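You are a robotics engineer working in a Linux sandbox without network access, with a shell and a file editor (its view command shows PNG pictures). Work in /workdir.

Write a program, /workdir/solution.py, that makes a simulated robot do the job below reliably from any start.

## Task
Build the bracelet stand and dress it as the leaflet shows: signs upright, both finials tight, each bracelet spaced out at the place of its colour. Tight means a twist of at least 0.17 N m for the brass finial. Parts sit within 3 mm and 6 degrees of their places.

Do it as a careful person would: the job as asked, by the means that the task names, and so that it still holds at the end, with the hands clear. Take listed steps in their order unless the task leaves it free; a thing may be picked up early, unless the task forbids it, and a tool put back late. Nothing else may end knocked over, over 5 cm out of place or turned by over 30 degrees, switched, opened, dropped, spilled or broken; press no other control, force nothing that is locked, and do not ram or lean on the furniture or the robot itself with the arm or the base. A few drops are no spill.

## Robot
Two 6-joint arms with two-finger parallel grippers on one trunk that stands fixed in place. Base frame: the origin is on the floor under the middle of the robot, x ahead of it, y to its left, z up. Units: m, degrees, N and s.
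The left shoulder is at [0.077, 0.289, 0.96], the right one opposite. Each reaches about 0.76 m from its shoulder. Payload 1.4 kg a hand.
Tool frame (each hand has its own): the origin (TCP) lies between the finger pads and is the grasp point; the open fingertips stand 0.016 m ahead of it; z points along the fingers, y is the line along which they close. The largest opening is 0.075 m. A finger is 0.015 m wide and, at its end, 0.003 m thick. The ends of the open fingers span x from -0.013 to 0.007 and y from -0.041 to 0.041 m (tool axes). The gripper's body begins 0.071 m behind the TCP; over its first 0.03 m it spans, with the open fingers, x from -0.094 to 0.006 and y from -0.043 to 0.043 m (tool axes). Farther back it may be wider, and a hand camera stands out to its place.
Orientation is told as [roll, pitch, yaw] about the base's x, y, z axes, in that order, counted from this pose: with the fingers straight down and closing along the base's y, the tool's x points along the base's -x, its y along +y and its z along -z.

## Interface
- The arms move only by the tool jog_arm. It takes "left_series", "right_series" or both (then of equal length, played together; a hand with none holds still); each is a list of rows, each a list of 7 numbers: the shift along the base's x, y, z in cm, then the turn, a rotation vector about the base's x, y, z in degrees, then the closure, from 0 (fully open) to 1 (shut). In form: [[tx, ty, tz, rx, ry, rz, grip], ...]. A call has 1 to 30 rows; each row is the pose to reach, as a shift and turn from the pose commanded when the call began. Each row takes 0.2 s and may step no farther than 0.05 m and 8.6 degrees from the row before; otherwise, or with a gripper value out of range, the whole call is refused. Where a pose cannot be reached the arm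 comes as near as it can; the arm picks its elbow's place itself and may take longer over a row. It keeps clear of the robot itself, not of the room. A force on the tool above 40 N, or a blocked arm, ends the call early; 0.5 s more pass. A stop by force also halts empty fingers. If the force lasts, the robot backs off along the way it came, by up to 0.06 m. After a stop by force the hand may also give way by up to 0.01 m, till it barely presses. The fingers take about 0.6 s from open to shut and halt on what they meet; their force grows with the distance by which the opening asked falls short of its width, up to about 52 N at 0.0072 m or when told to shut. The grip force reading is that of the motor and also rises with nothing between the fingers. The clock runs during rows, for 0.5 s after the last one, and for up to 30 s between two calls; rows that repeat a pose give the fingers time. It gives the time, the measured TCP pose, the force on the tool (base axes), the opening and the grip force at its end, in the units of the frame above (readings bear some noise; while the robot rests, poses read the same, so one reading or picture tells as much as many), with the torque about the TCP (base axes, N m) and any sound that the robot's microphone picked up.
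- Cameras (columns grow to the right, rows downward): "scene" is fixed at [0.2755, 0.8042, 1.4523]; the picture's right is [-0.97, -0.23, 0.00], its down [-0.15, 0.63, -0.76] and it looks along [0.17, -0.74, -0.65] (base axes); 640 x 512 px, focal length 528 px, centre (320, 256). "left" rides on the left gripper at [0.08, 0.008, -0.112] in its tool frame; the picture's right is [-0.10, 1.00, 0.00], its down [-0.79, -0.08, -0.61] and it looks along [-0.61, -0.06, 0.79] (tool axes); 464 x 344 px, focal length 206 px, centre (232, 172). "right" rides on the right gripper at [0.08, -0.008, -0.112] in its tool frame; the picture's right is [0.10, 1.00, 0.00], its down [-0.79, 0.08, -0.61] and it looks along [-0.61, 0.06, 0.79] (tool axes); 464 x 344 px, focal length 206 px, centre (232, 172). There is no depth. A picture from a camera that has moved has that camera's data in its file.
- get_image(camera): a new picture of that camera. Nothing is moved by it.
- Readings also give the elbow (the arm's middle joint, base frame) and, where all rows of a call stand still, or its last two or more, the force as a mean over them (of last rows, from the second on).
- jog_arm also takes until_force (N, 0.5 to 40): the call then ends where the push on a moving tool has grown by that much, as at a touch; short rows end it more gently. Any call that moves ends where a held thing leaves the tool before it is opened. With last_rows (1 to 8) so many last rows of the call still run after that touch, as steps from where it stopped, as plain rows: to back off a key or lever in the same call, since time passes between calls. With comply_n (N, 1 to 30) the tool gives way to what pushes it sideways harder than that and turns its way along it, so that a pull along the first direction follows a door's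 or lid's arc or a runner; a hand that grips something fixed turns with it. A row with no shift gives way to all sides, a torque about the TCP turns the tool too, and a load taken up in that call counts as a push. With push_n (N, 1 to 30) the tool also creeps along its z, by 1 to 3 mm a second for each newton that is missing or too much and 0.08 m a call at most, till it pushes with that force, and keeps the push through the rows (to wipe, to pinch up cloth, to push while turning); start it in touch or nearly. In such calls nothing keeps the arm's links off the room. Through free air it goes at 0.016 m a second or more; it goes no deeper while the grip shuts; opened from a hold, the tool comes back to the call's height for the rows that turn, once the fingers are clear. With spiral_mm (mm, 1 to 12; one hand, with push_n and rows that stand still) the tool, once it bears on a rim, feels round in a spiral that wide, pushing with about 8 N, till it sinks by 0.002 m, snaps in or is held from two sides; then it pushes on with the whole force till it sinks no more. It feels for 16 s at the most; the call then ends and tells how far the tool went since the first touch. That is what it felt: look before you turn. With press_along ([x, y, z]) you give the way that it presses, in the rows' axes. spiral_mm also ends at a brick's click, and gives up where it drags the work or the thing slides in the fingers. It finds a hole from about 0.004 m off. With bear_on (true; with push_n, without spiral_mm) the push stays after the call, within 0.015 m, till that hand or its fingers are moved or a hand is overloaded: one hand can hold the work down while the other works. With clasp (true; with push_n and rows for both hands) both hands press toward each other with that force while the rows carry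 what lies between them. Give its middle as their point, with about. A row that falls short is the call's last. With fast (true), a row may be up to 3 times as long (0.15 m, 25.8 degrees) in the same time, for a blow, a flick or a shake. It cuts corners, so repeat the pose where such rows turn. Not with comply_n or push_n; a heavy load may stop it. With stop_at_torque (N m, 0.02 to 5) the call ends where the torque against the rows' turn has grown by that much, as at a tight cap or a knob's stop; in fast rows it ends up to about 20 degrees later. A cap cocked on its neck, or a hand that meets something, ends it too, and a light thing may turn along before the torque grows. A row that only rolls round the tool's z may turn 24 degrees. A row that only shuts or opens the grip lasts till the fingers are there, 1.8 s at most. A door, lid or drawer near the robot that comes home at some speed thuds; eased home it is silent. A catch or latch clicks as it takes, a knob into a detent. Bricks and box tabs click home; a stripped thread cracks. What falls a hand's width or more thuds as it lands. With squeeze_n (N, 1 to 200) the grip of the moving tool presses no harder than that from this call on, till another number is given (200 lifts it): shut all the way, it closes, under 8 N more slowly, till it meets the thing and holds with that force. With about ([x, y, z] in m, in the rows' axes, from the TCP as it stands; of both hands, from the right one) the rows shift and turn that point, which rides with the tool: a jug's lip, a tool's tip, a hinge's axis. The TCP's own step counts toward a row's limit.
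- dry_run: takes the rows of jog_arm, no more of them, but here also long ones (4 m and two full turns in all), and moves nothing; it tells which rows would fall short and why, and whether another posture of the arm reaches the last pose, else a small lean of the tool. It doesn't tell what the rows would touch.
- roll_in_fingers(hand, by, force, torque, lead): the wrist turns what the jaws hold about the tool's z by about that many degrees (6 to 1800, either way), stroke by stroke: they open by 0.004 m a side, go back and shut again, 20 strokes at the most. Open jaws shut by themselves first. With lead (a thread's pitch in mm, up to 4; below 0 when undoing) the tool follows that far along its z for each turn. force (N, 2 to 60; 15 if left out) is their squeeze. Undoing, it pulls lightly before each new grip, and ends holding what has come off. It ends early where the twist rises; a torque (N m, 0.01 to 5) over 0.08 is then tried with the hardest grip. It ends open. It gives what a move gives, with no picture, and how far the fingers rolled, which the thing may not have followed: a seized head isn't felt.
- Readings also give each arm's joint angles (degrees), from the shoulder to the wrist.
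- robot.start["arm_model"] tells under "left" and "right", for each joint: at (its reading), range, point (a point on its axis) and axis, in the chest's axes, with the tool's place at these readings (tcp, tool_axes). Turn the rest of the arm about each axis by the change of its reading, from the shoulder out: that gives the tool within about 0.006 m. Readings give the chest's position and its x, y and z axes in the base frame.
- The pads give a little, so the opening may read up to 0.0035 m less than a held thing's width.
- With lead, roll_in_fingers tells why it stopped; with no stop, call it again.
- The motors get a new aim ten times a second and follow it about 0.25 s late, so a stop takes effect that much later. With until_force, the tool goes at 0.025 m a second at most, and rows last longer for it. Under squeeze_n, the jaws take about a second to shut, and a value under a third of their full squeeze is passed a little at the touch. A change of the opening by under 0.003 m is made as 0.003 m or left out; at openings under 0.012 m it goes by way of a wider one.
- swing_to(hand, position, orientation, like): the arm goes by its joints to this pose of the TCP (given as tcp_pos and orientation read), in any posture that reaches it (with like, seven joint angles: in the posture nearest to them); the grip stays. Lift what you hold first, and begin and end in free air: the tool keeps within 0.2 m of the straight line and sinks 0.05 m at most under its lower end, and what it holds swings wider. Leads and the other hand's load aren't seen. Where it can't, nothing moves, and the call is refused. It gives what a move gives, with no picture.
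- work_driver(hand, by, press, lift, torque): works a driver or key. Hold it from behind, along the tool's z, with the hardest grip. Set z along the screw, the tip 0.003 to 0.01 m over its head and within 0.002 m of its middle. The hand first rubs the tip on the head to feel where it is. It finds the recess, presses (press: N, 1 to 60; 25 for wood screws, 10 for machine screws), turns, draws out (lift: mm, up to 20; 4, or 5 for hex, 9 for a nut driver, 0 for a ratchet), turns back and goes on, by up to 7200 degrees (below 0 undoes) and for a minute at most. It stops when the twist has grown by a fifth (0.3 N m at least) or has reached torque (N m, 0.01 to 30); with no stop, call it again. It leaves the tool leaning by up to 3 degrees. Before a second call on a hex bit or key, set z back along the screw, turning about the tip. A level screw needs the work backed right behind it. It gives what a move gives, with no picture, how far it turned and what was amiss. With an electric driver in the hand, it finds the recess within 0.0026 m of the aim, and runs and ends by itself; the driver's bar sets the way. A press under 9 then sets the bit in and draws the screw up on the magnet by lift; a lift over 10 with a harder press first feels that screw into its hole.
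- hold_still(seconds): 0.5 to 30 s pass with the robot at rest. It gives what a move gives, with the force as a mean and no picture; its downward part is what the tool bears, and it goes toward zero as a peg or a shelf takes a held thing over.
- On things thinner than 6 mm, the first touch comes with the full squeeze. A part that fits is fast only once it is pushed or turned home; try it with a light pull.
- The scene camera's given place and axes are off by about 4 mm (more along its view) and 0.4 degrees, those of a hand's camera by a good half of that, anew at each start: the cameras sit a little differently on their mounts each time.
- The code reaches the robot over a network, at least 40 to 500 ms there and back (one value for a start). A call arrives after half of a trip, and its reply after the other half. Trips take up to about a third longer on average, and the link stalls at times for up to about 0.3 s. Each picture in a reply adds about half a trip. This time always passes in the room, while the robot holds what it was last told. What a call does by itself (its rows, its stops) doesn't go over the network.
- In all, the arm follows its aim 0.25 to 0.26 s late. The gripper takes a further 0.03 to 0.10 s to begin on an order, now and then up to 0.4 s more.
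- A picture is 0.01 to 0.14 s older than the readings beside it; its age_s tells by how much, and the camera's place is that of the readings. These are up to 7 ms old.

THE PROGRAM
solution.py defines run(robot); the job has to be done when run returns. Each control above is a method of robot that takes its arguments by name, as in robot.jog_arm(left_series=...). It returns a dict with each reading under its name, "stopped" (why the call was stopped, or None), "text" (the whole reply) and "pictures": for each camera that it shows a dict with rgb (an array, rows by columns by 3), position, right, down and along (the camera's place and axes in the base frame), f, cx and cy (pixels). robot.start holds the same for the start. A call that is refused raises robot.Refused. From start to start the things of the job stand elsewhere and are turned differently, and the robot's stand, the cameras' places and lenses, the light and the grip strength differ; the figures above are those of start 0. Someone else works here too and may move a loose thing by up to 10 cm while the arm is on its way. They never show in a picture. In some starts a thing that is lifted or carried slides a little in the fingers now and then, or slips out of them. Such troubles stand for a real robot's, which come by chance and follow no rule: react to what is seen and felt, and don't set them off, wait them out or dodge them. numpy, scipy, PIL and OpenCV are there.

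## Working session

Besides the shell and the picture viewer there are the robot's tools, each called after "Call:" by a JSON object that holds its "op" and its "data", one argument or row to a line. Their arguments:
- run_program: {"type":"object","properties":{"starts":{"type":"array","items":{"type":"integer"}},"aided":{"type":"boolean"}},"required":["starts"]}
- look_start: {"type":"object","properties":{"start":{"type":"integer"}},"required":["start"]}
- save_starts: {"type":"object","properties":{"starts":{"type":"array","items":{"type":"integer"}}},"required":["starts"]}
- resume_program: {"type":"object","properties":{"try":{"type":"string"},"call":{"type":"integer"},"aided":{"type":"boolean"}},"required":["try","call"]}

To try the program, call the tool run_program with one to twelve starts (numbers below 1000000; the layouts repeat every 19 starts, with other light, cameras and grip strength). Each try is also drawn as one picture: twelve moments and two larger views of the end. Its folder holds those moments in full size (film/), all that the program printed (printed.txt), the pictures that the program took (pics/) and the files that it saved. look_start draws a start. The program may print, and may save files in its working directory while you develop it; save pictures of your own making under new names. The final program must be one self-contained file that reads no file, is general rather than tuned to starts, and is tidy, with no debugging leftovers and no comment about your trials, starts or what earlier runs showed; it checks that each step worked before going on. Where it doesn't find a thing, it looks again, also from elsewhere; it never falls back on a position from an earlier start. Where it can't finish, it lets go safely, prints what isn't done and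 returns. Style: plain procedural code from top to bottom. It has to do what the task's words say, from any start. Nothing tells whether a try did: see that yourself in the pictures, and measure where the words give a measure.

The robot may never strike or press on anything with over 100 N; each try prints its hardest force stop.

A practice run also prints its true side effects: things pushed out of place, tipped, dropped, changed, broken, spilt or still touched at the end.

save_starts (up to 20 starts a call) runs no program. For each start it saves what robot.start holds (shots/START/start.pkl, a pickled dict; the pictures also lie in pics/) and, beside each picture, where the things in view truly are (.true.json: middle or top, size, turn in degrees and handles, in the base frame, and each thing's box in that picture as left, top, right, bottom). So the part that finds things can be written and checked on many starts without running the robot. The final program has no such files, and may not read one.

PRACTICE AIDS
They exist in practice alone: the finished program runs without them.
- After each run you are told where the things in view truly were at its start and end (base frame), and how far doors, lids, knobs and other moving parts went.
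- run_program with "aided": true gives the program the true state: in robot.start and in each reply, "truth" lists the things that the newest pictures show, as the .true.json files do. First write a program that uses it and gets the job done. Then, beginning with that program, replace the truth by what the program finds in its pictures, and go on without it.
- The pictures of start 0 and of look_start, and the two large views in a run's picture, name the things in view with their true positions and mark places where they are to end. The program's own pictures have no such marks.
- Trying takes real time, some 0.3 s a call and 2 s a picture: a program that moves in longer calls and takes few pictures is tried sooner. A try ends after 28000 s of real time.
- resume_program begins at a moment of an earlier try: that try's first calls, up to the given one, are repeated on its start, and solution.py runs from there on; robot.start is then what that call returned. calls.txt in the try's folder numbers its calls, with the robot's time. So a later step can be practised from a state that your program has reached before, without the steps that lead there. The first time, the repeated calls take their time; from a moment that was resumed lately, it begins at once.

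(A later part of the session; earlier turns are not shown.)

```bash
cd /workdir/dev; cat src/p9_carry.py
```

```text
# ---------------------------------------------------------------- picking up and carrying

DOWNWARD = np.array([0.0, 0, -1, 0, 0, 0])
# The ways in which a thing may slide and turn between the pads (mm and degrees; z is down).
SLIDES = np.array([[x, 0, z, 0, turn, 0] for x in range(-9, 10, 3) for z in range(-4, 19, 2)
                   for turn in (-32, -22, -14, -8, -4, 0, 4, 8, 14, 22, 32)])


def holding():
    return next((hand for hand, arm in ARMS.items() if arm["held"]), None)


def held_pose(hand):
    return tool_of(hand) @ ARMS[hand]["hold"]


def carry(robot, hand, P, pace=0.012):
    glide(robot, hand, P @ inv(ARMS[hand]["hold"]), pace)


def press(robot, hand, poses, wrenches, point=(0, 0, 0)):
    """Lead the held thing through poses while a point of it bears with these forces and torques."""
    postures = joints_for(hand, poses @ inv(ARMS[hand]["hold"]))
    if not np.isfinite(postures).all():
        raise RuntimeError(f"out of the {hand} arm's reach")
    beyond = [bearing(hand, q, wrench, put(P, [point])[0]) for q, wrench, P in zip(postures, wrenches, poses)]
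    follow(robot, hand, postures, np.array(beyond))


def relax(robot, hand):
    """Stop pressing."""
    q = ARMS[hand]["q"]
    play(robot, hand, np.linspace(ARMS[hand]["aim"], q + lead(hand, q, 0), 4)[1:])


def sink(robot, hand, P, force):
    """Lead the held thing straight down to a pose and press it there. Gives how high (m) above that it stays."""
    start = held_pose(hand)
    parts = np.r_[eased(gap(start, P)[0], 0, 0.006), 1, 1]
    press(robot, hand, blend(start, P, parts), force * np.clip(3 * parts - 2, 0.3, 1)[:, None] * DOWNWARD)
    dbg("sunk", off(held_pose(hand), P))
    return (held_pose(hand) - P)[2, 3]


def view_with_load(hand, picture, *without):
    """The view of a picture just taken, in which what the hand holds covers its part."""
    held = ARMS[hand]["held"]
    load = [(THINGS[held]["kind"], held_pose(hand))] if held and held not in without else []
    return view_of(picture, eye_of(picture), covers(*without) + load)


def glance(robot, hand, *without):
    return view_with_load(hand, snap(robot, hand), *without)


def see_hold(hand, picture):
    """Check how the held thing sits in the fingers, and note it if it has slid, which is mostly downward."""
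    if has_lost(hand):
        raise RuntimeError("it has left the fingers")
    arm, views, down = ARMS[hand], [view_of(picture, camera_on(hand))], -tool_of(hand)[2, :3]
    kind, hold, pad = THINGS[arm["held"]]["kind"], arm["hold"], pose(rot([0, np.degrees(np.arctan2(down[0], down[2])), 0]), PAD[0])
    costs = np.array([0.025, 0, 0.004, 0, 0.006 + 0.006 * (0.03 / SHAPES[kind]["radius"]) ** 2, 0])
    likely = np.argsort(np.abs(SLIDES) @ costs - sum(likeness(kind, pad @ nudge(SLIDES) @ inv(pad) @ hold, views, 60)))
    guesses = pad @ nudge(np.vstack([np.arange(0, 17, 4)[:, None] * np.eye(6)[2], SLIDES[likely[:4]]])) @ inv(pad) @ hold
    fits = np.array([hold] + [refine(kind, T, views, [1, 0.3, 2.5, 0.4, 1.5, 1], 4, pad)[0] for T in guesses])
    slides = inv(pad) @ fits @ inv(hold) @ pad
    slides = np.c_[1000 * slides[:, :3, 3], turn_of(slides)]
    merits = [closeness(kind, T, views) for T in fits] - np.abs(slides) @ costs - np.minimum(np.arange(len(fits)), 2) * 0.07
    best = np.argmax(merits)
    dbg("hold", slides[best], merits[best], merits[0], arm["width"])
    arm["hold"] = fits[best]
    if slides[best, 2] > 4 or abs(slides[best, 4]) > 6:
        arm["grasp"] = (inv(arm["hold"]), *arm["grasp"][1:])


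def misses_at(name, T):
    """How often a thing was sought in vain at about this pose."""
    return sum(np.linalg.norm(place - middle_of(THINGS[name]["kind"], T)) < 0.012 for place in THINGS[name]["missed"])


def give_up_place(name):
    """Count a thing as lost from where it was taken to be."""
    thing = THINGS[name]
    thing["state"] = "guessed"
    thing["missed"].append(middle_of(thing["kind"], thing["pose"]))


def form_of(thing):
    return "hung bracelet" if (thing["kind"], thing["state"]) == ("bracelet", "placed") else thing["kind"]


def take(robot, name, key, station, out=LIFT):
    """Pick a thing up. Tells whether that worked; if not, the thing counts as lost."""
    hand, (_, P, back, (G, width, _)) = key[0], station
    thing, arm, opening = THINGS[name], ARMS[hand], min(width + 0.02, FULL_OPEN)
    thing["tried"].append(key)
    dbg("take", name, key, P[:3, 3], "tool z", (P @ G)[:3, 2])
    approach(robot, hand, opening, moved(P @ G, back))
    for part in (0.4, 0.0):
        seen, merit = track(form_of(thing), P, [glance(robot, hand, name)], [2.5, 2.5, 0.7, 0.3, 0.3, 3])
        dbg("seen", off(seen, P), merit)
        if merit < 0.18 - 0.08 * misses_at(name, P):
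            break
        P = seen
        glide(robot, hand, moved(P @ G, part * back - 0.0007 * UP))
    else:
        if thing["rest"] != "upright" and (high := (tool_of(hand) - P @ G)[2, 3]) > 0.0005:
            glide(robot, hand, moved(P @ G, -(0.002 + high) * UP), 0.004)
        dbg("at", err(hand, P @ G))
        grip(robot, hand, 0.0, HANDLING[thing["kind"]][3])
        dbg("width", arm["width"], width)
        if abs(arm["width"] - width) < min(0.004, 0.6 * width):
            hold = pose(inv(G)[:3, :3], np.where([1, 0, 1], (inv(tool_of(hand)) @ P)[:3, 3], inv(G)[:3, 3]))
            arm["held"], arm["hold"], arm["grasp"], thing["state"] = name, hold, station[3], "held"
            glide(robot, hand, moved(tool_of(hand), out))
            see_hold(hand, snap(robot, hand))
            return True
        grip(robot, hand, opening)
    give_up_place(name)
    glide(robot, hand, moved(P @ G, back))
    return False


def relocate(name, P, state):
    """Note the new pose of a thing, and of the parts that ride on it."""
    for rider in riders(name):
        THINGS[rider]["pose"] = P @ inv(THINGS[name]["pose"]) @ THINGS[rider]["pose"]
    THINGS[name].update(pose=P, state=state)


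def let_go(robot, hand, P, back, spare, state):
    """Open the fingers on a thing that is at this pose, and draw them back."""
    arm = ARMS[hand]
    relax(robot, hand)
    relocate(arm["held"], P, state)
    arm["held"] = None
    grip(robot, hand, arm["width"] + spare)
    glide(robot, hand, moved(tool_of(hand), back))


def hook_for(name, way):
    """Where shut fingertips go to push a thing this way: into it if it lies open, else behind it."""
    thing = THINGS[name]
    points, middle = put(thing["pose"], SHAPES[thing["kind"]]["edges"][:, :3]), middle_of(thing["kind"], thing["pose"])
    behind = ((points - middle) @ way).min() - 0.014
    ahead = {("collar", "upright"): -0.003, ("bracelet", "lying"): 0.012}.get((thing["kind"], thing["rest"]), behind)
    place = middle + ahead * way
    return np.r_[place[:2], floor_at(place[None])]


def plan_push(name, step):
    """For each hand that can push a thing by a step: the cost, the hand and the tool's way down, along and up."""
    tools = np.array([downward(heading, tilt) @ spin(z=roll) for heading in range(-120, 121, 15)
                      for tilt in (-30, -15, 0, 15, 30, 45, 52, 58) for roll in (-105, -90, -45, 0, 45, 90, 105)])
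    tips = put(tools, np.vstack([FINGER_POINTS[:6, :3], FINGER_POINTS[:6, :3] * [1, -1, 1]]))
    tools = moved(tools, np.c_[-tips.mean(1)[:, :2], 0.002 - tips[..., 2].min(1)])
    pull, along, plans = step + 0.012 * unit(step), [name, *riders(name)], []
    close = ["table", *set(supports(name)[len(HOLDERS):]) - set(along)]
    ways = moved(tools[:, None], hook_for(name, unit(step)) + np.array([LIFT, LIFT / 2, 0 * step, pull / 2, pull, pull + LIFT]))
    for hand in SIDE:
        q = joints_for(hand, ways)
        costs = strain(q).max(1)
        for k in np.argsort(costs)[:min(60, np.isfinite(costs).sum())]:
            room = min(arm_room(hand, q[k, :3], 0.0, [name], close).min(), arm_room(hand, q[k, 3:], 0.0, along, close).min())
            if room > 0.004 and arm_room(hand, q[k, 2], 0.0) > -0.004:
                plans.append((costs[k] + 60 * max(0.015 - room, 0), hand, ways[k]))
                break
    return plans


def push(robot, name, hand, tools, step):
    """Push a thing along the tool's way. Tells whether it was there to be pushed; either way it has to be looked for."""
    thing = THINGS[name]
    dbg("push", name, hand, thing["pose"][:2, 3], step, tools[0][:3, 2])
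    approach(robot, hand, 0.0, tools[0])
    seen, merit = track(thing["kind"], thing["pose"], [glance(robot, hand, name)], [2.5, 2.5, 0.7, 0.3, 0.3, 3])
    dbg("seen", off(seen, thing["pose"]), merit)
    thing["state"] = "guessed"
    if merit > 0.18:
        for T, lower in zip(tools[[1, 2, 4, 5]], (0, 0.004, 0.005, 0)):
            glide(robot, hand, moved(T, (seen - thing["pose"])[:3, 3] * [1, 1, 0] - lower * UP), 0.006)
            dbg("pushing", err(hand, T))
        relocate(name, moved(thing["pose"], step), "guessed")
    return merit > 0.18


def is_clear_way(name, step):
    """Whether a thing can slide by a step without running into another or off the table."""
    points = put(line(THINGS[name]["pose"], step, 8), SHAPES[THINGS[name]["kind"]]["edges"][:300, :3])
    room = room_round(points, 0.0, [name, "table", *riders(name)])
    return room.min() >= min(room[0] - 0.003, 0.006) and on_table(points[-1], 0.015).all()


def plan_rake(name, keep_clear):
    """The hand, the tool's way and the step by which a thing is pushed to where it can be picked up."""
    thing, plans = THINGS[name], []
    outline = put(thing["pose"], SHAPES[thing["kind"]]["edges"][:60, :3])
    for step in [length * way for length in (0.05, 0.08, 0.13) for way in turns(2, 15)[:, :3, 0]]:
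        floor = hook_for(name, unit(step))[2]
        if is_clear_way(name, step) and floor < outline[:, 2].max() - 0.003:
            aside = sweep_room(keep_clear, outline + step).min() > 0.01
            picks = stations_later(name, moved(thing["pose"], step), grasps_of(name), keep_clear) if aside else {}
            if picks or thing["rest"] == "leaning" or floor > TABLE_Z:
                later = min([pick[0] for pick in picks.values()], default=5) + RANDOM.random()
                plans += [(cost + later, hand, tools, step) for cost, hand, tools in plan_push(name, step)]
    if not plans:
        give_up_place(name)
        raise RuntimeError("the " + name + " is out of reach")
    return min(plans, key=lambda plan: plan[0])[1:]


def rake(robot, name, keep_clear):
    """Push a thing that no grasp can take to a better place."""
    if push(robot, name, *plan_rake(name, keep_clear)):
        THINGS[name]["rest"] = None


def park(robot, name, wanted, keep_clear):
    """Put a thing elsewhere on the table, so that one of the wanted grasps can take it."""
    holder = holding()
    picks = {(holder, 0): (0, None, None, ARMS[holder]["grasp"])} if holder else picks_of(name, grasps_of(name))
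    if not picks:
        return rake(robot, name, keep_clear)
    (hand, g), (_, P, back, _), rest = plan_parking(name, picks, wanted, keep_clear)
    dbg("park", name, hand, g, rest, P[:2, 3])
    if holder or take(robot, name, (hand, g), picks[hand, g]):
        travel(robot, hand, joints_for(hand, moved(P, LIFT) @ inv(ARMS[hand]["hold"])))
        see_hold(hand, snap(robot, hand))
        carry(robot, hand, moved(P, -0.003 * UP), 0.006)
        dbg("down", off(held_pose(hand), P))
        THINGS[name]["rest"] = rest
        let_go(robot, hand, moved(P, (held_pose(hand) - P)[:3, 3] * [1, 1, 0]), back, 0.02, "loose" if rest else "guessed")


# ---------------------------------------------------------------- finding lost things

# The merit of a find at which the search for a thing ends.
SURELY = 0.48


def hanging_poses():
    """The free poses in which a bracelet could hang on the bars that are fitted."""
    bars = np.reshape([THINGS[name]["pose"] for name in built() if THINGS[name]["kind"] == "bar"], (-1, 1, 4, 4))
    poses = moved(bars @ pose(p=np.outer(np.r_[-0.12:-0.028:0.0015, 0.029:0.121:0.0015], AXES[0])), -SAG).reshape(-1, 4, 4)
    return poses[is_vacant("bracelet", poses)] if len(poses) else poses


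def caught(name, views):
    """The likeliest pose of a thing that has dropped straight into a slot or onto a post, or that hangs somewhere on a bar."""
    kind, start = THINGS[name]["kind"], THINGS[name]["pose"]
    poses = line(start, min(TABLE_Z - put(start, SHAPES[kind]["edges"][:, :3])[:, 2].min(), 0) * UP, 60)
    if kind == "bracelet" and len(hanging := hanging_poses()):
        kind, poses = "hung bracelet", hanging
    T = poses[np.argmax(np.array([1, 2]) @ likeness(kind, poses, best_views(views, start, 8)))]
    T, merit = settle_on(kind, T, best_views(views, T), [3] * 6)
    return merit, "caught", T


def could_lie(name, rest, T):
    """Whether a thing could be at a pose: over the table, where nothing else is and, if it leans, touching something."""
    kind = THINGS[name]["kind"]
    borne = rest != "leaning" or thing_room(kind, T, [name]) < 0.006
    sunk = put(T, SHAPES[kind]["edges"][:, :3])[:, 2].min() < TABLE_Z - 0.005
    hollow = STOCK["tray"][1] + built() * (rest == "caught")
    return on_table(middle_of(kind, T), -0.01) and borne and not sunk and is_vacant(kind, T, hollow)


def close_views(robot, name, T, count):
    kind = THINGS[name]["kind"]
    return circle(robot, nearer_hand(middle_of(kind, T)), middle_of(kind, T), 0.19 + 0.5 * SHAPES[kind]["radius"], count)


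def inspect(robot, name, rest, T, views):
    """Look at a possible find from near by. Gives its merit, the way it lies and its pose."""
    kind = THINGS[name]["kind"]
    centre = middle_of(kind, T)
    views += close_views(robot, name, T, 3)
    near = best_views(views, pose(p=centre))
    fits = search(kind, near, RESTS[kind], centre, 0.02)
    if kind != "base":
        starts = [T] + [fit[2] for fit in sorted(fits, key=lambda fit: -fit[0])[:2]]
        fits += [(merit, "leaning", T) for T, merit in [fit_freely(kind, T, near) for T in starts]]
    if rest == "caught":
        fits.append(caught(name, near))
    dbg("   fits", *[f"{fit[1]} {fit[0]:.2f}" for fit in sorted(fits, key=lambda fit: -fit[0])[:4]])
    fits = [fit for fit in fits if could_lie(name, *fit[1:])]
    merit, rest, T = max(fits, key=lambda fit: fit[0] + 0.06 * (fit[1] in RESTS[kind]), default=(0, rest, T))
    if kind == "bracelet":
        hues = hues_of(T, near)
        merit -= max(hues.values()) - hues[name.split()[0]]
    if kind in SLOT_Y and rest in ("lying", "leaning"):
        T = print_up(T, near)
    return merit - 0.06 * misses_at(name, T), rest, T


def overlook(robot):
    """Views of the whole table from high up."""
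    views = []
    for hand in SIDE:
        make_way(robot, hand)
        for place in SURVEY:
            if load_room(hand, posture(hand, *place)) > 0.02:
                travel(robot, hand, posture(hand, *place))
                views.append(glance(robot, hand))
    return views


def find_again(robot, name):
    """Look for a lost thing: where it last lay, then round that place, then all over the table."""
    thing, kind = THINGS[name], THINGS[name]["kind"]
    centre, finds = np.r_[middle_of(kind, thing["pose"])[:2], TABLE_Z + 0.02], []
    if views := close_views(robot, name, thing["pose"], 3 * bool(thing["rest"])):
        T, merit = track(kind, thing["pose"], views, [3, 3, 0.7, 0.3, 0.3, 4], trust=0.02)
        dbg("stayed", name, off(T, thing["pose"]), merit)
        if merit > 0.4 + 0.25 * (kind == "base") - 0.15 * (gap(T, thing["pose"])[0] < 0.003) + 0.08 * max(misses_at(name, T) - 1, 0):
            return relocate(name, T, "loose")
    views += circle(robot, nearer_hand(centre), centre, 0.32, 3)
    for stage in ("near", "everywhere", "odd spots"):
        if stage == "near":
            found = search(kind, views, RESTS[kind], centre, 0.13) + ([caught(name, views)] if views and kind != "base" else [])
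        elif stage == "everywhere":
            views += overlook(robot)
            found = find(kind, views, RESTS[kind]) + search(kind, views, RESTS[kind], THINGS["base"]["pose"][:3, 3], 0.14)
        else:
            found = [(0.3, "leaning", moved(spin(), spot)) for spot in odd_spots(views)[:4]]
        fresh = lambda T: all(np.linalg.norm(middle_of(kind, T) - middle_of(kind, entry[2])) > 0.025 for entry in finds)
        sure = lambda: any(entry[0] >= SURELY for entry in finds)
        budget = len(finds) + 3
        for merit, rest, T in sorted(found, key=lambda entry: -entry[0]):
            if merit > 0.2 and fresh(T) and on_table(middle_of(kind, T), -0.01) and len(finds) < budget and not sure():
                finds.append(inspect(robot, name, rest, T, views))
                dbg("candidate", name, merit, rest, middle_of(kind, T), "->", *finds[-1][:2], middle_of(kind, finds[-1][2]))
        if sure():
            break
    merit, rest, T = max(finds, key=lambda entry: entry[0], default=(0, None, None))
    if merit < 0.25:
        raise LookupError("the " + name + " is nowhere to be seen")
    thing["rest"] = rest
    relocate(name, T, "loose")
    dbg("FOUND", name)


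def is_all_known():
    return all(thing["state"] != "guessed" for thing in THINGS.values())


def has_lost(hand):
    return ARMS[hand]["width"] < 0.0012


def recover(robot, searching=True):
    """Note a thing that has left the fingers, let go of what is gripped but not carried, and look for all that is lost."""
    for hand, arm in ARMS.items():
        if arm["held"] == "base":
            let_go(robot, hand, on_plan(plan_of(held_pose(hand))), LIFT, 0.014, "guessed")
        elif arm["held"] and has_lost(hand):
            dbg("LOST", arm["held"], held_pose(hand)[:3, 3])
            THINGS[arm["held"]].update(pose=held_pose(hand), rest=None, state="guessed")
            arm["held"] = None
        elif not arm["held"] and arm["grip"] == 1 and arm["width"] > 0.005:
            grip(robot, hand, arm["width"] + 0.016)
    for name in [name for name, thing in THINGS.items() if thing["state"] == "guessed" and searching]:
        find_again(robot, name)
```

```bash
cd /workdir/dev; cat src/p5_room.py; cat src/pd_job.py
```

```text
# ---------------------------------------------------------------- room to move

RANDOM = np.random.default_rng(3)
THINGS = {"trunk": {"kind": "trunk", "pose": np.eye(4), "state": "fixed"}}
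# A finger row by row: tool z, the x where it begins, and its thickness (mm).
FINGER = [(16, -9, 3), (8, -14, 4.5), (0, -19, 6), (-10, -26, 8), (-20, -37, 11), (-30, -49, 15), (-40, -69, 19), (-48, -92, 22)]
FINGER_POINTS = np.array([[x, y, z, 0] for z, low, thick in FINGER for x in np.linspace(low, 6, 3 - low // 40) for y in (0, thick)]) / 1000
BODY_BALLS = np.array([[x, y, -86, 15] for x in (-79, -56, -32, -9) for y in (-28, 0, 28)]
                      + [[x, y, z, 0] for x in (-94, 6) for y in (-43, -21, 0, 21, 43) for z in (-71, -101)]
                      + [[-44, 0, z, 34] for z in (-115, -140, -166)] + [[x, 0, -122, 10] for x in (10, 30, 50)]) / 1000


def arm_balls(hand, q, width):
    """Centres (..., n, 3) and radii of balls that cover an arm from the elbow to the fingertips,
    and the centres of the hand's balls as the robot itself reckons them."""
    elbow, knuckle, wrist, _ = chain(hand, q + ARMS[hand]["errors"][0])
    finger = FINGER_POINTS + [0, width / 2, 0, 0]
    own = np.vstack([finger, finger * [1, -1, 1, 1], BODY_BALLS, [0.085, 0.008 * SIDE[hand], -0.119, 0.02]])
    forearm = np.stack([elbow + part * (knuckle - elbow) for part in (0, 0.25, 0.5, 0.75, 1)], -2)
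    centres = np.concatenate([put(true_tool(hand, q), own[:, :3]), put(wrist, [[-0.045, 0, 0], [0, 0, -0.037]]), forearm], -2)
    return centres, np.r_[own[:, 3], 0.04, 0.04, 0.06, 0.06, 0.055, 0.05, 0.05], put(forward(hand, q), own[:, :3])


def room_round(points, radii, skip=(), close=()):
    """The least distance from each set of points (..., n, 3) to the table and the things, up to 0.04 m.
    The things named as close are meant to be come near, so their distance counts for more."""
    flat, radii = points.reshape(-1, 3), np.broadcast_to(radii, points.shape[:-1]).ravel()
    room = np.full(len(flat), 0.04)
    if "table" not in skip:
        room = np.minimum(room, (flat[:, 2] - radii - TABLE_Z) * (8 if "table" in close else 1))
    for name, thing in THINGS.items():
        if name not in skip and thing["state"] != "held":
            frames, halves, middles = SHAPES[thing["kind"]]["solids"]
            near = np.linalg.norm(flat - thing["pose"][:3, 3], axis=1) - radii < SHAPES[thing["kind"]]["radius"] + 0.04
            if near.any():
                apart = distance_to((thing["pose"] @ frames, halves, middles), flat[near]) - radii[near]
                room[near] = np.minimum(room[near], apart * (8 if name in close else 1))
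    return room.reshape(points.shape[:-1]).min(-1, initial=0.04)


def arm_room(hand, q, width, skip=(), close=()):
    """The same for an arm, which also has to keep off both shoulders and the robot's guard round its trunk."""
    centres, radii, reckoned = arm_balls(hand, q, width)
    guard = distance_to(SHAPES["guard"]["solids"], reckoned.reshape(-1, 3)).reshape(reckoned.shape[:-1]) - radii[:-7] - 0.008
    other = np.linalg.norm(centres - shoulder(OTHER[hand]), axis=-1) - radii - 0.11
    own = np.linalg.norm(centres[..., :-5, :] - shoulder(hand), axis=-1) - radii[:-5] - 0.075
    return np.min([room_round(centres, radii, skip, close), other.min(-1), own.min(-1), guard.min(-1)], 0)


def thing_room(kind, poses, skip=(), close=()):
    """The same for a thing at these poses."""
    form = SHAPES[kind]
    return room_round(put(poses, np.vstack([form["edges"][:90, :3], form["skin"][:40, :3]])), 0.0, skip, close)


def load_room(hand, q):
    """The room round an arm as it now grips, with what it holds."""
    arm = ARMS[hand]
    room = arm_room(hand, q, max(arm["width"], FULL_OPEN * (1 - arm["grip"])))
    return np.minimum(room, thing_room(THINGS[arm["held"]]["kind"], true_tool(hand, q) @ arm["hold"])) if arm["held"] else room


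def strain(q):
    """How awkward a posture is; infinite if it is out of range."""
    margin = np.minimum(q - JOINT_RANGE[:, 0], JOINT_RANGE[:, 1] - q) - LEAST_BEND - [0, 0, 0, 0, 10, 0]
    cost = (np.maximum(1 - margin / 20, 0) ** 2).sum(-1) + (((q - [0, 30, 80, 40, 90, 0]) / [150, 150, 150, 200, 120, 250]) ** 2).sum(-1)
    return np.where((margin > 2.5).all(-1), cost, np.inf)


def is_free(hand, a, b, ends, wanted):
    """Whether the straight way between two postures has the wanted room, of which less is asked near the route's ends."""
    q = np.linspace(a, b, int(np.abs(b - a).max() / 1.5) + 2)
    asked = np.min([room - 0.003 + 0.002 * np.maximum(np.abs(q - end).max(1) - 3, 0) for end, room in ends], 0)
    return all((load_room(hand, q[k::4]) > np.minimum(asked[k::4], wanted)).all() for k in range(min(4, len(q))))


def shortest_free(hand, nodes, ends, wanted):
    """The shortest free way from the first of these postures to the second by way of the others, or None."""
    lengths = np.linalg.norm((nodes[:, None] - nodes) * [1, 1, 1, 0.6, 0.6, 0.3], axis=-1) + 8
    free = set()
    for _ in range(300):
        before = dijkstra(lengths, indices=1, directed=False, return_predecessors=True)[1]
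        if before[0] < 0:
            break
        way = [0]
        while way[-1] != 1:
            way.append(before[way[-1]])
        for i, j in zip(way, way[1:]):
            if (i, j) not in free and not is_free(hand, nodes[i], nodes[j], ends, wanted):
                lengths[i, j] = lengths[j, i] = np.inf
                break
            free.add((i, j))
        else:
            return list(nodes[way[1:]])
    return None


def roomy(hand, poses, wanted):
    """The postures for those of these tool poses that the arm reaches with the wanted room."""
    q = joints_for(hand, poses)
    q = q[np.isfinite(strain(q))]
    return q[load_room(hand, q) > wanted]


def route(hand, start, goal, wanted):
    """Postures by which the arm gets from one posture to another with the wanted room; None if there are none.
    Ways that go up or back from both ends are tried first, then detours, and last ways high over everything."""
    ends = [(q, load_room(hand, q)) for q in (start, goal)]
    if is_free(hand, start, goal, ends, wanted):
        return [goal]
    exits = [moved(T, length * unit(way)) for T in true_tool(hand, np.array([start, goal])) for length in (0.03, 0.07, 0.12, 0.18, 0.25)
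             for way in (AXES[2], -T[:3, 2], AXES[2] + 0.6 * unit((shoulder(hand) - T[:3, 3]) * [1, 1, 0]))]
    nodes = np.vstack([start, goal, roomy(hand, np.array(exits), 0.0)])
    first, second = RANDOM.choice(nodes, (2, 600))
    tools = true_tool(hand, first + RANDOM.random((600, 1)) * (second - first))
    steps = (RANDOM.normal(size=(600, 6)) * [50, 50, 60, 12, 12, 15] + [-20, 0, 50, 0, 0, 0]) * RANDOM.uniform(0.1, 1.6, (600, 1))
    detours = roomy(hand, pose(rot(steps[:, 3:]) @ tools[:, :3, :3], tools[:, :3, 3] + steps[:, :3] / 1000), wanted + 0.003)
    high = roomy(hand, np.array([moved(downward(heading, tilt), shoulder(hand) + rot(heading * AXES[2]) @ [reach, 0, 0.12])
                                 for heading in SIDE[hand] * np.arange(-75, 51, 25) for reach, tilt in ((0.26, 25), (0.42, 40))]), wanted)
    for more in (detours[:0], detours[:25], high, np.vstack([high, detours[25:100]])):
        if corners := shortest_free(hand, np.vstack([nodes, more]), ends, wanted):
            return corners
    return None


# ---------------------------------------------------------------- the job

# How often a held part is tried at its place, and how often a step is taken up.
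ATTEMPTS, TRIES = 6, 18


def built():
    return ["base"] + [name for name, thing in THINGS.items() if thing["state"] == "placed"]


def spare_for(step):
    return 0.007 if step["family"] == "sign" else 0.016


def mate_of(step):
    P = THINGS["base"]["pose"] @ step["place"]
    return min((name for name in built() if THINGS[name]["kind"] == step["mate"]), key=lambda name: gap(THINGS[name]["pose"], P)[0])


def stations_on_stand(name, step, grasps):
    base, close = THINGS["base"]["pose"], [] if step["family"] == "bracelet" else built()
    return stations(name, base @ step["place"], grasps, base[:3, :3] @ step["out"], spare_for(step), close, 0.012)


def suits(name, step):
    thing = THINGS[name]
    return step["part"] in (name, thing["kind"]) and thing["state"] != "placed" and thing.get("misfit", "") != step["post"]


def best_pick(step):
    """The part that is fetched for a step, the (hand, grasp) that serves both to pick it up and to fit it, if there is one,
    and its stations where it lies and on the stand."""
    options = []
    for name in [name for name in THINGS if suits(name, step)]:
        wanted = stations_on_stand(name, step, grasps_of(name, True))
        picks = picks_of(name, usable(wanted))
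        key, cost = cheapest(picks, wanted)
        options.append((min(cost, 100) + 100 * (not wanted), name, key, picks, wanted))
    return min(options, key=lambda option: option[0])[1:]


def stretch_for(step, todo):
    """Where the base has to stand for a step."""
    base = THINGS["base"]
    if step["family"] != "sign" or stands_in(FAR):
        return FAR if step["family"] == "sign" else NEAR
    now = base["pose"]
    relocate("base", now if stands_in(NEAR) else on_plan(places_in(NEAR)[6]), "loose")
    fine = all(best_pick(other)[1] for other in todo if other["family"] == "sign")
    relocate("base", now, "loose")
    return NEAR if fine else FAR


def fetch(robot, step):
    """Pick up a part for this step with a grasp that also serves at its place, or make such a grasp possible."""
    name, key, picks, wanted = best_pick(step)
    if not wanted:
        raise RuntimeError("no hand can put it in its place")
    if key:
        take(robot, name, key, picks[key])
    else:
        park(robot, name, wanted, [plan_of(THINGS["base"]["pose"])])


def try_fit(robot, hand, P, step):
    """One try at bringing the held part to its place and fitting it. Tells whether it worked."""
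    fit = {"bracelet": thread, "finial": set_on_stud}.get(step["family"], insert)
    hover = moved(P, THINGS["base"]["pose"][:3, :3] @ step["out"] + SAG * (fit is thread))
    try:
        travel(robot, hand, joints_for(hand, hover @ inv(ARMS[hand]["hold"])))
        dbg("MARK", "hover " + step["part"], hand, P)
        return fit(robot, hand, P, step, mate_of(step))
    except mishaps(robot) as trouble:
        if has_lost(hand) or not is_all_known():
            raise
        print(f"{step['part']}: {trouble}")
        return fit is set_on_stud and gap(held_pose(hand), P)[0] < 0.02 and is_fast(robot, hand, mate_of(step))


def deliver(robot, hand, step):
    """Take the held part to its place and fit it, or put it down if it is held amiss."""
    arm, name, base = ARMS[hand], ARMS[hand]["held"], THINGS["base"]["pose"]
    for step["attempt"] in range(ATTEMPTS + 1):
        withdraw(robot, hand, step)
        if step["attempt"] == ATTEMPTS or not suits(name, step) or not (found := stations_on_stand(name, step, {(hand, 0): arm["grasp"]})):
            break
        _, P, back, _ = found[hand, 0]
        if try_fit(robot, hand, P, step):
            step.update(by=name, turns=0.0, resisted=0)
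            return let_go(robot, hand, P, back, spare_for(step), "placed")
    if suits(name, step) or not step["attempt"]:
        park(robot, name, stations_on_stand(name, step, grasps_of(name, True)) or any_fitting(name), [plan_of(base)])


def rehang(robot, step):
    """Take a bracelet that hangs beside its place, and hang it anew. The hand on its side has the better view of it."""
    name, place = step["by"], THINGS["base"]["pose"] @ step["place"]
    close = [other for other in built() if THINGS[other]["kind"] != "finial" and abs(miss_of(step, THINGS[other]["pose"])[1]) < 0.02]
    if not (found := stations(name, THINGS[name]["pose"], grasps_of(name, True), SAG, 0.01, close)):
        raise RuntimeError("no hand can shift it")
    key = min(found, key=lambda key: found[key][0] + (key[0] != nearer_hand(step["place"][:3, 3])))
    if take(robot, name, key, found[key], SAG):
        P = min(place @ HANDLING["bracelet"][2], key=lambda P: gap(P, held_pose(key[0]))[1])
        hang(robot, key[0], P, step, mate_of(step))
        let_go(robot, key[0], P, found[key][2], 0.01, "placed")


def miss_of(step, T):
    """How far (m) a part at this pose is from its place, in that place's axes; a bracelet's x runs along its bar."""
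    return (inv(THINGS["base"]["pose"] @ step["place"]) @ T)[:3, 3]


def skew_of(step, T):
    """The angle between a bracelet's axis and that of its bar."""
    return np.degrees(np.arccos(min(abs((THINGS["base"]["pose"] @ step["place"])[:3, 0] @ T[:3, 0]), 1)))


def is_seated(step, T):
    """Whether a part at this pose is in its place; for a bracelet, anywhere on its half of the bar will do."""
    slack = {"bracelet": [0.085, 0.01, 0.007], "finial": [0.009, 0.009, 0.008], "bar": [0.009, 0.009, 0.003]}
    return (np.abs(miss_of(step, T)) < slack.get(step["family"], [0.004, 0.004, 0.003])).all()


def review(steps):
    """Open the steps whose part is no longer placed, and count a part as placed that has dropped into its place."""
    for step in steps:
        if step["by"] and THINGS[step["by"]]["state"] != "placed":
            step["by"] = None
        if not step["by"] and not any(suits(name, step) for name in THINGS):
            for thing in THINGS.values():
                thing.pop("misfit", None)
        for name, thing in THINGS.items():
            if not step["by"] and suits(name, step) and thing["state"] == "loose" and is_seated(step, thing["pose"]):
                step["by"], thing["state"] = name, "placed"


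def fit_part(step, offset, view):
    """A placed part's pose in a view that shows the stand off by that much; None if it isn't there.
    A bracelet is also sought all along its half of the bar."""
    thing, place = THINGS[step["by"]], THINGS["base"]["pose"] @ step["place"]
    starts, spread, trust, least = [thing["pose"]], [2] * 6, 0.08, 0.3
    if step["family"] == "bracelet":
        others, spread, trust, least = np.array([T for T in hanging_poses() if is_seated(step, T)]), [5, 1, 0.5, 1, 1, 7], 0.0, 0.32
        starts += [others[np.argmax(np.array([1, 2]) @ likeness("hung bracelet", offset @ others, [view]))]] if len(others) else []
    fits = [track(form_of(thing), offset @ T, [view], spread, offset @ pose(place[:3, :3], middle_of(thing["kind"], T)), trust)
            for T in starts]
    seen, merit = fits[-1] if fits[-1][1] > fits[0][1] + 0.1 else fits[0]
    dbg("CHECK", step["by"], 1000 * miss_of(step, inv(offset) @ seen), skew_of(step, inv(offset) @ seen), merit, fits[0][1], fits[-1][1])
    return inv(offset) @ seen if merit > least and is_seated(step, inv(offset) @ seen) else None


def see_part(robot, step):
    """The pose of a placed part, seen from where the nearer hand is or else from other sides; None if it isn't there.
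    A part that has passed before is measured from two sides."""
    name, views, fits, twice = step["by"], [], [], step["passed"] > 0
    centre = middle_of(THINGS[name]["kind"], THINGS[name]["pose"])
    hand = min(SIDE, key=lambda side: gap(tool_of(side), THINGS[name]["pose"])[0])
    axis = (THINGS["base"]["pose"] @ step["place"])[:3, 0] * (step["family"] == "bracelet")
    for again in range(3 + twice):
        across = abs(unit((tool_of(hand) @ camera_on(hand))[:3, 3] - centre) @ axis) < 0.65
        near = across and not again and not twice and np.linalg.norm(tool_of(hand)[:3, 3] - centre) < 0.13
        hand = hand if near else nearer_hand(centre)
        if view := glance(robot, hand) if near else look_at(robot, hand, centre, 0.19, views, [name], axis):
            views.append(view)
            seen = fit_part(step, anchor(robot, hand, mate_of(step), view["picture"]), view_with_load(hand, view["picture"], name))
            fits += [] if seen is None else [seen]
        if len(fits) > twice:
            break
    return blend(fits[0], fits[-1], [0.5])[0] if fits else None


def is_in_place(robot, step):
    """Look whether a part is where it belongs. A bracelet that hangs beside its place or askew is hung anew."""
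    name, seen = step["by"], see_part(robot, step)
    dbg("TRUE", step)
    if seen is None:
        THINGS[name]["state"] = "guessed"
        find_again(robot, name)
        review([step])
        return bool(step["by"]) and step["family"] != "bracelet"
    if step["family"] == "bracelet" and (abs(miss_of(step, seen)[0]) > 0.0015 + 0.0003 * step["passed"] or skew_of(step, seen) > 3.5):
        THINGS[name]["pose"] = seen
        rehang(robot, step)
        return False
    return True


def next_step(todo):
    """The first step that is open; of those that the leaflet shows together, one that is begun goes first."""
    held = holding() and ARMS[holding()]["held"]
    begun = lambda step: step["by"] or held and suits(held, step)
    return next((step for step in todo if step["family"] == todo[0]["family"] != "bracelet" and begun(step)), todo[0])


def make_ready(robot, step, todo):
    """Stand the base where a step needs it as long as it can be gripped, and clear the room round it before the first bar."""
    kinds = [THINGS[name]["kind"] for name in built()]
    if not set(kinds) & set(POSTS):
        place_base(robot, stretch_for(step, todo))
    if step["family"] == "bar" and "bar" not in kinds:
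        clear_round(robot)


def advance(robot, step, todo):
    """Do the next thing that a step needs; if its part won't go on, its mate is checked again. Tells whether the step is then done."""
    if not step["by"] and not holding():
        make_ready(robot, step, todo)
    if not step["by"] and not holding() and is_all_known():
        fetch(robot, step)
    if not step["by"] and holding():
        deliver(robot, holding(), step)
        if step["attempt"] == ATTEMPTS and step["post"]:
            todo.insert(0, THINGS[mate_of(step)]["step"])
    if step["by"] and step["family"] == "finial" and step["resisted"] < 2:
        tighten(robot, step, mate_of(step))
    return bool(step["by"]) and is_in_place(robot, step)


def assemble(robot, todo):
    """Work through the steps, with further tries after any mishap; those that are done leave the list."""
    while todo and todo[0]["tries"] < TRIES:
        todo[0]["tries"] += 1
        dbg("MARK", "step " + todo[0]["part"], todo)
        try:
            recover(robot)
            review(todo)
            if advance(robot, step := next_step(todo), todo):
                step["passed"], THINGS[step["by"]]["step"] = step["passed"] + 1, step
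                todo[:] = [other for other in todo if other is not step]
        except mishaps(robot) as trouble:
            print(f"{todo[0]['part']}: {trouble}")


def check_bracelets(robot, steps, todo):
    """Go over the bracelets again till none has to be touched, since hanging one may shift another."""
    for _ in range(4):
        if todo or all(step["tries"] == 1 < step["passed"] for step in steps):
            return
        for step in sorted(steps, key=lambda step: step["place"][1, 3] > 0):
            step["tries"] = 0
            todo.append(step)
        assemble(robot, todo)


def stand_clear(robot, todo):
    """Put down what is still held, and take both arms away from the stand."""
    for _ in range(4):
        try:
            recover(robot, False)
            if hand := holding():
                for step in todo[:1]:
                    withdraw(robot, hand, step)
                put_aside(robot, ARMS[hand]["held"], [plan_of(THINGS["base"]["pose"])])
            for hand in SIDE:
                make_way(robot, hand)
            return
        except mishaps(robot) as trouble:
            print(trouble)
    if hand := holding():
        grip(robot, hand, FULL_OPEN)


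def run(robot):
    steps = leaflet_steps()
    todo = list(steps)
    for arm in ARMS.values():
        arm.update(grip=0.0, held=None)
    note(robot.start)
    try:
        for hand in SIDE:
            swing(robot, hand, posture(hand, *SURVEY[0]))
        get_bearings(robot)
        assemble(robot, todo)
        check_bracelets(robot, [step for step in steps if step["family"] == "bracelet"], todo)
    except (LookupError, *mishaps(robot)) as trouble:
        print(trouble)
    stand_clear(robot, todo)
    print("Not done: " + ", ".join(step["part"] for step in todo) if todo else "The stand is built and dressed.")
```

```bash
cd /workdir/dev; export OMP_NUM_THREADS=1 OPENBLAS_NUM_THREADS=1; rm -f /tmp/o.png; cat sh1.py; python sh1.py 66:122 "range(128,136)" ; sed -n 455,500p ../runs/066_start122/calls.txt | cut -c1-200
```

```text
from lib import *
L=run_log(*map(int,sys.argv[1].split(':'))); ims=[]
idx=eval(sys.argv[2]) if len(sys.argv)>2 else range(len(L['shots']))
size=float(sys.argv[3]) if len(sys.argv)>3 else .06
for i in idx:
    p=L['shots'][i]; v=shot_view(p); h=p['cam']; T=v['eye']@inv(camera_on(h))
    items=[(t['kind'],T@p['hold'] if t['state']=='held' else t['pose']) for n,t in p['things'].items() if n not in('trunk','leaflet') and (t['state']=='held' or gap(t['pose'],T)[0]<.2)]
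    im=np.ascontiguousarray(zoom(v,items if len(sys.argv)<5 else [],put(T,[[0,0,.02]])[0],size,330)); cv2.putText(im,str(i),(3,14),0,.5,(255,0,0)); ims.append(im)
save(grid(ims,4),'/tmp/o.png')
455 1156.2 s jog_arm
456 1159.2 s jog_arm
457 1159.4 s get_image
458 1163.2 s jog_arm
459 1167.8 s jog_arm
460 1172.3 s jog_arm
461 1172.4 s get_image
462 1175.0 s jog_arm
463 1175.2 s get_image
464 1177.5 s jog_arm
465 1179.0 s jog_arm
466 1181.4 s jog_arm
467 1181.5 s get_image
468 1187.0 s jog_arm
469 1191.2 s jog_arm
470 1191.4 s get_image
471 1195.5 s jog_arm
472 1201.1 s jog_arm
473 1203.6 s jog_arm
474 1206.0 s jog_arm
475 1207.2 s jog_arm
476 1207.4 s get_image
477 1209.8 s jog_arm
478 1210.0 s get_image
479 1212.6 s jog_arm
480 1213.8 s jog_arm
481 1215.2 s jog_arm
482 1218.1 s jog_arm
483 1222.2 s jog_arm
484 1226.0 s jog_arm
485 1227.5 s jog_arm
486 1232.2 s jog_arm
487 1236.8 s jog_arm
488 1237.0 s get_image
489 1240.4 s jog_arm
490 1242.0 s jog_arm
491 1243.9 s jog_arm
492 1245.3 s jog_arm
493 1247.7 s jog_arm
494 1252.5 s jog_arm
495 1256.9 s jog_arm
496 1261.1 s jog_arm
497 1265.0 s jog_arm
498 1265.1 s get_image
499 1269.4 s jog_arm
500 1269.6 s get_image
```

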